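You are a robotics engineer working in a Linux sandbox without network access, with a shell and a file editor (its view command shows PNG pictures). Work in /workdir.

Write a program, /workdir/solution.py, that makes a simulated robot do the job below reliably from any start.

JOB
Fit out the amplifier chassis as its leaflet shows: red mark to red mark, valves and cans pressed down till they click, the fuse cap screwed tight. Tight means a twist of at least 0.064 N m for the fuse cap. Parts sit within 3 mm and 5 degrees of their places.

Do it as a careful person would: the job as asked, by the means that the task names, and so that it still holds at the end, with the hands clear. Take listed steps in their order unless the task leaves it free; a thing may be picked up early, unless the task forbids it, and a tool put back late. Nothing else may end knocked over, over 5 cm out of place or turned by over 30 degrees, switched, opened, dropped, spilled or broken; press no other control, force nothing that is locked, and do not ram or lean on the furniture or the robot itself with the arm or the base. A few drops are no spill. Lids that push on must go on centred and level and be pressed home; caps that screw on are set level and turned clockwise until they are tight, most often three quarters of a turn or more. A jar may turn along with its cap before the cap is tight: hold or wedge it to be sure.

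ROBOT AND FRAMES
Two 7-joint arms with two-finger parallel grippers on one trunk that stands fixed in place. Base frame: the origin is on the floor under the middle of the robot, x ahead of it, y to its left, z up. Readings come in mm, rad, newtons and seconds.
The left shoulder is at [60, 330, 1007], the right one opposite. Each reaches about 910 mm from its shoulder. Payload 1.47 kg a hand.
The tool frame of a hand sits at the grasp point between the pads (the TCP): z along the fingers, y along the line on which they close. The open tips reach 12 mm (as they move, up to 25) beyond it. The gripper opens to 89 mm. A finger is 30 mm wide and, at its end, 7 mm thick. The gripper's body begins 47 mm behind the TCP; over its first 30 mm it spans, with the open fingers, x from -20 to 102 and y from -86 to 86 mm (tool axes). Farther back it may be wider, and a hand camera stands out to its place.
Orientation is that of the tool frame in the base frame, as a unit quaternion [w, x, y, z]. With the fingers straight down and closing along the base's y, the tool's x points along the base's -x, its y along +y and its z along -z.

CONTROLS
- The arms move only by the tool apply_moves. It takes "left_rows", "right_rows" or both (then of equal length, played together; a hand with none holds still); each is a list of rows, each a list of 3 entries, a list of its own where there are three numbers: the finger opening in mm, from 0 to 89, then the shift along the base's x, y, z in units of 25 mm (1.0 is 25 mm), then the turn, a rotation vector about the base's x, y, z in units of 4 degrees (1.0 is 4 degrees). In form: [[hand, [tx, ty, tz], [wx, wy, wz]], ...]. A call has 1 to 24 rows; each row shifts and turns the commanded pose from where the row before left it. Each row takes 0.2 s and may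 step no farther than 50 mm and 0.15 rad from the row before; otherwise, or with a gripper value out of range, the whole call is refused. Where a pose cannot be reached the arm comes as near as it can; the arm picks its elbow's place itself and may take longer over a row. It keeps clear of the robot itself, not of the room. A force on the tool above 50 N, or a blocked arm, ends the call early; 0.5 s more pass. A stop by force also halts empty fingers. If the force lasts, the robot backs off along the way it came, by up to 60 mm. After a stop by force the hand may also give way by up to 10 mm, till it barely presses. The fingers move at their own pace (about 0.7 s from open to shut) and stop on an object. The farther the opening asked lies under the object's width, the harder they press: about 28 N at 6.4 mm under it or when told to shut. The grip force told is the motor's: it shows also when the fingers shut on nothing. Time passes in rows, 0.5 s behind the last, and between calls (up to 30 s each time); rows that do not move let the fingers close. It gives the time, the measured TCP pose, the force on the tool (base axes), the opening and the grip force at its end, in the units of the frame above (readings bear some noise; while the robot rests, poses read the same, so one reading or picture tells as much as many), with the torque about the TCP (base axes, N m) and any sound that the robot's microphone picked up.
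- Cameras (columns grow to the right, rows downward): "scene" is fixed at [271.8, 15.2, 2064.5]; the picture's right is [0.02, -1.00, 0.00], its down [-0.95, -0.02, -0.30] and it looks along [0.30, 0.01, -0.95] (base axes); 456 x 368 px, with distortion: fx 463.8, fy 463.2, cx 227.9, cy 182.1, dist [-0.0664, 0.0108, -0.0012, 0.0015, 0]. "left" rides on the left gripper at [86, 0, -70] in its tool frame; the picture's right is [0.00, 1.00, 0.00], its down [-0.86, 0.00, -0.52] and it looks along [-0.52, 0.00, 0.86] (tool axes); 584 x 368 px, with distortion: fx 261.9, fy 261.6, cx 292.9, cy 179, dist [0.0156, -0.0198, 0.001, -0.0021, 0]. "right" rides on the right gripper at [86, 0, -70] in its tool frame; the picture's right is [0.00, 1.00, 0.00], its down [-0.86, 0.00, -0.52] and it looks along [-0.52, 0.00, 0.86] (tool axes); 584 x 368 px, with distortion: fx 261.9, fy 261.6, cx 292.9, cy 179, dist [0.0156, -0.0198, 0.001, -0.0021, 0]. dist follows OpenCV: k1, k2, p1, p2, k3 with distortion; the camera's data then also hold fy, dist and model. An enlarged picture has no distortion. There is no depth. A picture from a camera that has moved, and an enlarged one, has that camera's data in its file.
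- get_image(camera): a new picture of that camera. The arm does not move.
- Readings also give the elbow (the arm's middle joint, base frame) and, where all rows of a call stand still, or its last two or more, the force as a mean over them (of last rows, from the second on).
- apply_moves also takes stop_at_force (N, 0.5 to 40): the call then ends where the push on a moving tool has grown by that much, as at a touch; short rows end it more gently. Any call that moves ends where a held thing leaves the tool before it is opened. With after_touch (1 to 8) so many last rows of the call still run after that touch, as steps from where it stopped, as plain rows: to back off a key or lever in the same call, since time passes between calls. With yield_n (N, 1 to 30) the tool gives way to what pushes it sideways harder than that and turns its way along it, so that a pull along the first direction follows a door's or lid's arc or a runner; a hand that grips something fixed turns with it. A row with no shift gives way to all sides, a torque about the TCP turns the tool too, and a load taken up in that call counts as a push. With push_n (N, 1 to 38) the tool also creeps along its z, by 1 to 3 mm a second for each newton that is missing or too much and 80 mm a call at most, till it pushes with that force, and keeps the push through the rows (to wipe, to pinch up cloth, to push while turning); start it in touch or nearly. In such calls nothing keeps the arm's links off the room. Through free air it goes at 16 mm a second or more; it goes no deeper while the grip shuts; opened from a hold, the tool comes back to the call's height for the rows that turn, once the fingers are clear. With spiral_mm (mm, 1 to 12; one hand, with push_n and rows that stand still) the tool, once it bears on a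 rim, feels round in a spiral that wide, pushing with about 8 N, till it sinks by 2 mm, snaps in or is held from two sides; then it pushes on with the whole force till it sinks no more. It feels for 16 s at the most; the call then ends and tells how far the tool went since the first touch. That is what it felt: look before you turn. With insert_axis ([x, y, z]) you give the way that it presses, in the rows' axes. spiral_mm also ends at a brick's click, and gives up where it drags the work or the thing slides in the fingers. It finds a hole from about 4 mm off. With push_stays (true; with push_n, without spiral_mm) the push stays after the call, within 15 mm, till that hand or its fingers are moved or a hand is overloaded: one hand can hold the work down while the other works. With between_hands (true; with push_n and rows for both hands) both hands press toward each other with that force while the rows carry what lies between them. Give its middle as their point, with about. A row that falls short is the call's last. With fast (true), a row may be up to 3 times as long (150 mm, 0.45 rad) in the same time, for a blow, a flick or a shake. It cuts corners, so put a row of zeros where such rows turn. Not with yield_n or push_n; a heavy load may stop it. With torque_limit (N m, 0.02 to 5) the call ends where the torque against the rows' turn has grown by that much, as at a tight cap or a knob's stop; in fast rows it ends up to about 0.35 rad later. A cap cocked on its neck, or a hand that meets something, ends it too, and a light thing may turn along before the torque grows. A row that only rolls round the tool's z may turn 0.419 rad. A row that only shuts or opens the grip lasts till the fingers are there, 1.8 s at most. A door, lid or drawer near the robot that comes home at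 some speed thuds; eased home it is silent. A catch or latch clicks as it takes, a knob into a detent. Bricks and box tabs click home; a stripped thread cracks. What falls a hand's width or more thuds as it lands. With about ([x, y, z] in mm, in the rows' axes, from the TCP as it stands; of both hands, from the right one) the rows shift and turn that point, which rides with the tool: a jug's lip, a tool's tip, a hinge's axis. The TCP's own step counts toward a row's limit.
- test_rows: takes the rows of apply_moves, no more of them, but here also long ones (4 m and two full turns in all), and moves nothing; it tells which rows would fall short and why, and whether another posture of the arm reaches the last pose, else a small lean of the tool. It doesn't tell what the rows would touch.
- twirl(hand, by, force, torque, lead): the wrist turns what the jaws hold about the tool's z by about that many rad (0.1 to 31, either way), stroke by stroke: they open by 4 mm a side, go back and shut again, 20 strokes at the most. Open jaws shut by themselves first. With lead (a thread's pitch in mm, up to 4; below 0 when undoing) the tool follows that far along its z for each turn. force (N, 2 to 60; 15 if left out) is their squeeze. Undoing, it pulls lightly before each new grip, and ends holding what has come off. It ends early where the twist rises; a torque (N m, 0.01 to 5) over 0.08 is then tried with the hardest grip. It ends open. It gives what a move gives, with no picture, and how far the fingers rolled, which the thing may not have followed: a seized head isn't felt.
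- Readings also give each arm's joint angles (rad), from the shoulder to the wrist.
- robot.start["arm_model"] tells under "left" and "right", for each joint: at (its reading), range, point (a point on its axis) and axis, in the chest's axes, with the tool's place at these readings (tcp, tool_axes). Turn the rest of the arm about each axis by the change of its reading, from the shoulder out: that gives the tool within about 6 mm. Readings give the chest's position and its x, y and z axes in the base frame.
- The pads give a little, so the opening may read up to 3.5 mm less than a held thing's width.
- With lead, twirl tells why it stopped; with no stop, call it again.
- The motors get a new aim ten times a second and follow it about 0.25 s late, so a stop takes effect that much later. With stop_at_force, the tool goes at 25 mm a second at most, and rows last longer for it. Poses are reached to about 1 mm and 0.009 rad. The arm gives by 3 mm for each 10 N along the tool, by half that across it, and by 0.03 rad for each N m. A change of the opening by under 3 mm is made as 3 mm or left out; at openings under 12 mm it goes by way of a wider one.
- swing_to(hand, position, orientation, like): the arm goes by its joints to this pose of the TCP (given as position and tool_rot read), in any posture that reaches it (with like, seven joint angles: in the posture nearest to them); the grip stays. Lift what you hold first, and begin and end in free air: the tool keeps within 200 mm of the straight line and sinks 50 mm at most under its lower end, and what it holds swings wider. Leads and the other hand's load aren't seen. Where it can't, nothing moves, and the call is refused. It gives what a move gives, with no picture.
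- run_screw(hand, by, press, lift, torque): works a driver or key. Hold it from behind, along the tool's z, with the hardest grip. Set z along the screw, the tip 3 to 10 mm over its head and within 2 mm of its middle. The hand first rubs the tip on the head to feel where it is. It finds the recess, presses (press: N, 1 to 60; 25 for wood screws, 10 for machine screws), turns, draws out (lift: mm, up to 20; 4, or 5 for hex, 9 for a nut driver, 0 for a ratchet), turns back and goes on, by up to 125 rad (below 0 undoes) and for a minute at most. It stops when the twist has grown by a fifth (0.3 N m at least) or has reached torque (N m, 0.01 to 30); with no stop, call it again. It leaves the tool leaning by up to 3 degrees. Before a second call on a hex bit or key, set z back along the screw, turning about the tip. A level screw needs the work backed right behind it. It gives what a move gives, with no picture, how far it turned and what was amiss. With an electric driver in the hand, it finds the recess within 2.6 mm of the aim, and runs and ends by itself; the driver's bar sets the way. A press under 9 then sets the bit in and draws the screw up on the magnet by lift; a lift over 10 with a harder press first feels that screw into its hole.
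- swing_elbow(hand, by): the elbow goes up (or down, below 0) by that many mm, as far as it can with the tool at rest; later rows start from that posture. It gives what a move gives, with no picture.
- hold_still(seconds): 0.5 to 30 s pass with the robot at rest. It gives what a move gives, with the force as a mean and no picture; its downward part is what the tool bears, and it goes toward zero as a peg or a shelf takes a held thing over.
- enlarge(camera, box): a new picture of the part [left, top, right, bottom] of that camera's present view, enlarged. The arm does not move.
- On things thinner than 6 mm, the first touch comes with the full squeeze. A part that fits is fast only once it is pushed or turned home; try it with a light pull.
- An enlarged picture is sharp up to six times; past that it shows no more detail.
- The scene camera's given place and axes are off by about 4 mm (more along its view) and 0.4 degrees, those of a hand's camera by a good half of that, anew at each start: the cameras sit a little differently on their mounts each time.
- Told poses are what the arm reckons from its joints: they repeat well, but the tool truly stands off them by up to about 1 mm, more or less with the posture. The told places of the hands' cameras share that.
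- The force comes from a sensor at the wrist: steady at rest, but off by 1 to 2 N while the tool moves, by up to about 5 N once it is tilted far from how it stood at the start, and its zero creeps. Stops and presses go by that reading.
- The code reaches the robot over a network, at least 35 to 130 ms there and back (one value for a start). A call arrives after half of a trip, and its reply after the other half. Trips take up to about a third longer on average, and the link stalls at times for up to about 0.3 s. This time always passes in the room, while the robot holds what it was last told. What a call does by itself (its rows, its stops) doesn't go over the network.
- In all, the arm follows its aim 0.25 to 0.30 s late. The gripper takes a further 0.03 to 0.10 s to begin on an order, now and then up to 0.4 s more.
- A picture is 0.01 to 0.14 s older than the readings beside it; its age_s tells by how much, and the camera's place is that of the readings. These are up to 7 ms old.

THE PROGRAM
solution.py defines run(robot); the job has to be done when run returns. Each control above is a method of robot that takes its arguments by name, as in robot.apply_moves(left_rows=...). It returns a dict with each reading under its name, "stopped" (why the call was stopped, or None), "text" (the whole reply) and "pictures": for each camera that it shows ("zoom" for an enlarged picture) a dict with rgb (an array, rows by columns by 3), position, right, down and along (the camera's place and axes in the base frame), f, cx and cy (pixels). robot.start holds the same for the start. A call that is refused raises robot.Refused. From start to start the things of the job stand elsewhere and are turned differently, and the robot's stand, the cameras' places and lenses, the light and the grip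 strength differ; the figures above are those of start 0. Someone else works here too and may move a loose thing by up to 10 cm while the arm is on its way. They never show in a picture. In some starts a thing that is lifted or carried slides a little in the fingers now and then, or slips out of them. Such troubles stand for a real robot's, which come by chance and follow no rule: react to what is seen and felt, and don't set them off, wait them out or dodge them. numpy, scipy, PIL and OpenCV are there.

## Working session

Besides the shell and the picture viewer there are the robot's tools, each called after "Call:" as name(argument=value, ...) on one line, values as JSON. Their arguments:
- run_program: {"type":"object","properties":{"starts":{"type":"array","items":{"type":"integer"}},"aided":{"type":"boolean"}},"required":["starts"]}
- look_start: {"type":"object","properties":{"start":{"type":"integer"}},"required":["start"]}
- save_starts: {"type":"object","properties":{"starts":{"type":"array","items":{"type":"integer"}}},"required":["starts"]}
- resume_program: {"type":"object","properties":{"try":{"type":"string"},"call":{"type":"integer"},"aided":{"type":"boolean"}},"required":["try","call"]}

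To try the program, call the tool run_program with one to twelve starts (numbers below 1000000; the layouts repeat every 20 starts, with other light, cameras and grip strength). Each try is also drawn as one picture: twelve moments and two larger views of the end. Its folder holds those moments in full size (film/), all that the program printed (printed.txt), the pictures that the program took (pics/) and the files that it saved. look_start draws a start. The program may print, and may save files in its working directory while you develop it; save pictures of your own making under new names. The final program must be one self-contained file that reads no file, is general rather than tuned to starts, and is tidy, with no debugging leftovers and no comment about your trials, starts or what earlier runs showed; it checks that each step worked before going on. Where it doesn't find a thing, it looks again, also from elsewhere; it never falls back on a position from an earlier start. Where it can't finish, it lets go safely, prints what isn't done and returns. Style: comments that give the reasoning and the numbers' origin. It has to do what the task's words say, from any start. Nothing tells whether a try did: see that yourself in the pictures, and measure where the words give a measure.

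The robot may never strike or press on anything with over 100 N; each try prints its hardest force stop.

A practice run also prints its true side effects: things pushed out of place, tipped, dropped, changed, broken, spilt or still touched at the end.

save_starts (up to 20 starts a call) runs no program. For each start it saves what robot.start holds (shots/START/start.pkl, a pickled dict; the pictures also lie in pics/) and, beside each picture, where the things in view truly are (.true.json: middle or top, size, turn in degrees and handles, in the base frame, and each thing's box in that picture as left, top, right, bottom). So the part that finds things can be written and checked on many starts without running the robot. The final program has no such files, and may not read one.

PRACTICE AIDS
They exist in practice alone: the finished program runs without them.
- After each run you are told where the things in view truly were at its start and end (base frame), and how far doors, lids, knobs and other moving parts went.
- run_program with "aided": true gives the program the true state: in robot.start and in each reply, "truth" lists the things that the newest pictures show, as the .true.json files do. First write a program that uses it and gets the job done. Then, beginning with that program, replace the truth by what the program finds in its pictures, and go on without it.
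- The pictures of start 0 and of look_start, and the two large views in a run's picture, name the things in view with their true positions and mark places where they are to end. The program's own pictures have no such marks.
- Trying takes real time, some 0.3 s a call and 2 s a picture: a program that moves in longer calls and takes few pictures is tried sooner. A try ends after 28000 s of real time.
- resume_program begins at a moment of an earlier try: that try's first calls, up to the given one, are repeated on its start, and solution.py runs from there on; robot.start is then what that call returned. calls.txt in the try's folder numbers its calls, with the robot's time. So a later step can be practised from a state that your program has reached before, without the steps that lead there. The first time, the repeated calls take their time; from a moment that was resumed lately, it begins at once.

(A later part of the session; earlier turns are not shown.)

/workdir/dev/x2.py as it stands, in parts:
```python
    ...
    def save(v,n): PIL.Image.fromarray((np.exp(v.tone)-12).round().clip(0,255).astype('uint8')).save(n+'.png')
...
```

```bash
cd /workdir && python - <<'E'
from PIL import Image, ImageDraw
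import glob,os
fs=sorted(glob.glob('runs/030_start45/pics/*_zoom.png'))[-18:]
W=300
im=Image.new('RGB',(W*6,W*3))
for i,f in enumerate(fs):
    p=Image.open(f).convert('RGB'); p.thumbnail((W,W))
    ImageDraw.Draw(p).text((3,3),os.path.basename(f),fill='yellow')
    im.paste(p,((i%6)*W,(i//6)*W))
im.save('/tmp/cans45.png')
E
sed -n 675,735p solution.py; sed -n 950,1010p solution.py
```

```text
        self.swing(*pose)
        return self.zoom(point, size)


# ------------------------------------------------------------------------------------------ the job

TRAVEL = 162    # TCP over the deck in transfers: the fingertips pass 30 mm over the tallest valve
HOVER = 7       # gap under a part while it is measured


@dataclass(eq=False)
class Part:
    kind: Kind
    foot: np.ndarray
    rank: float                 # orders like parts as they were laid out
    mark: float = 0             # azimuth of a valve's red stripe
    misfits: tuple = ()         # the sockets on which it did not click


@dataclass(eq=False)
class Task:
    """How one part gets into one socket."""
    part: Part
    socket: Socket
    hand: Hand
    watcher: Hand
    grip: float
    opening: float
    aside: float                # how far off the pads' middle the part is taken
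    pick: np.ndarray            # the tool's orientation at the part
    spin: float                 # by how much the part is turned on the way
    foot: np.ndarray = None     # the held part's foot and frame in the tool frame
    axes: np.ndarray = None
    sight: np.ndarray = None    # what moves the watcher's present view into the hand's reckoning
    slide: float = 3            # how far the part is likely to have slid along the fingers
    screwed: bool = False       # whether a cap is on its thread

    @property
    def kind(self):
        return self.part.kind

    @property
    def mark(self):
        return self.part.mark + self.spin

    @property
    def top(self):
        return on_chassis(self.hand.chassis, self.socket.top)

    @property
    def hover(self):
        return self.top + UP * (self.kind.covers + self.kind.pins + HOVER)

    def pose(self, foot, mark):
        """The tool's pose that holds the part upright at foot with its mark at that azimuth."""
        R = frame(UP, heading(mark)).T @ self.axes
        return foot - R @ self.foot, R

    def tcp_height(self, foot_over_socket):
        return self.top[2] + foot_over_socket - (self.hand.R @ self.foot)[2]

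        return np.where((room > 1.5) & possible, worth, -np.inf)

    def plans(self, part, socket, hand, watcher):
        """(Worth, task) for each lean and style of grip, with the best roll of the wrist."""
        kind, seat = part.kind, on_chassis(self.chassis, socket.top) + UP * part.kind.seat
        at_part, at_socket = self.obstacles(part), self.obstacles(part, socket)
        # The watcher has to see between the fingers, with the hand's camera on the far side.
        offsets = np.arange(-52, 53, 4)
        place_sides = watcher.watching_sides(seat).mean() + 180 + offsets
        if kind.stripe is None:
            pick_sides = place_sides[0] + np.arange(0, 360, 4)
        else:
            pick_sides = place_sides - (self.chassis[3] + 180 - part.mark)
        # In a tight spot the fingers open less wide, take less of the part's length, and at last
        # take it off the middle of the 30 mm pads; not the cap, which turns about the tool's axis.
        length = kind.height - (kind.grip - 24)
        styles = [(16, 0, 0), (10, 0, 0), (16, .2, 0), (10, .2, 0), (10, .4, 0)]
        if kind is not CAP:
            styles += product([10], (.2, .4), (5, -5))
        for (style, (spare, forgone, aside)), lean in product(enumerate(styles), kind.leans):
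            grip, opening = kind.grip + forgone * length, 2 * kind.radius + spare
            picks, places = (np.array([posture(side, lean) for side in sides])
                             for sides in (pick_sides, place_sides))
            # Loose parts are known to about 2 mm, the sockets to well under 1 mm.
            pick = self.rate(hand, at_part, part.foot + UP * grip, picks, opening, aside, enough=7)
            place = self.rate(hand, at_socket, seat + UP * grip, places, opening, aside, enough=4.5)
            # A part without a mark stays turned as it was laid out, unless that costs 3 mm of room.
            spins = wrap(place_sides - pick_sides[:, None])
            worth = (pick[:, None] + place - .08 * abs(offsets)
                     - .01 * abs(spins) + 6 * (abs(spins) < 1))
            if kind.stripe is not None:
                worth[~np.eye(len(worth), dtype=bool)] = -np.inf
            i, j = np.unravel_index(worth.argmax(), worth.shape)
            if np.isfinite(worth[i, j]):
                task = Task(part, socket, hand, watcher, grip, opening, aside,
                            picks[i], spins[i, j])
                yield worth[i, j] - 2 * style - .3 * abs(lean - kind.leans[0]), task

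    def choose(self, kind):
        """The best way to bring the next part of this kind, by the nearer hand if possible."""
        parts = [part for part in self.loose if part.kind is kind]
        parts.sort(key=lambda part: part.rank)
        if not parts:
            raise PartLost(f'no upright {kind.name} is to be seen')
        # A can clicks on its own socket only. So like parts are dealt out in the order in which
        # they were laid out, or in the next order that no missing click speaks against.
        sockets = [socket for wanted, socket in self.steps if wanted is kind]
        deals = [list(zip(parts, order)) for order in permutations(sockets)]
        deal = min(deals, key=lambda deal: sum(part.misfits.count(socket) for part, socket in deal))
        # The far sockets come first, so that the hand need not reach over fitted parts.
        middle = np.mean([part.foot for part in parts], 0)
        deal.sort(key=lambda pair: -np.linalg.norm(on_chassis(self.chassis, pair[1].top) - middle))
        for order, (part, socket) in product((1, -1), deal):
            plans = list(self.plans(part, socket, *self.hands_for(part.foot)[::order]))
            if plans:
                return max(plans, key=lambda plan: plan[0])[1]
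        raise PartLost(f'no hand can get at a {kind.name}')

    # ---- fitting one part

    def fit(self, task):
```

View /tmp/cans45.png

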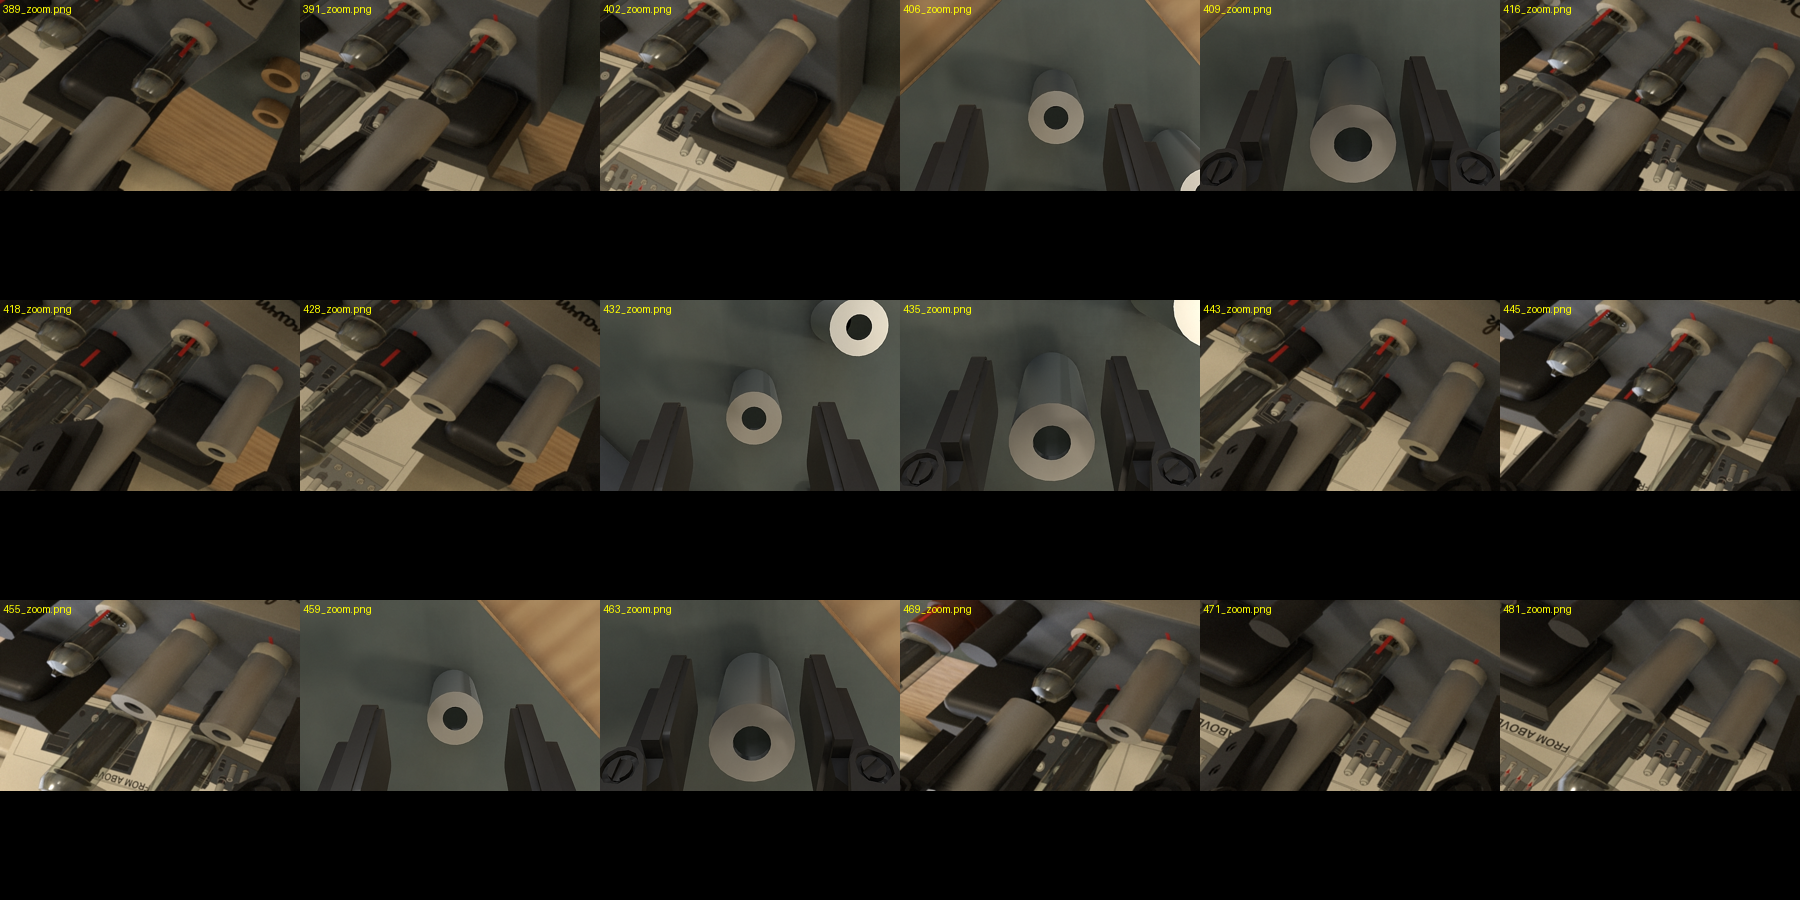

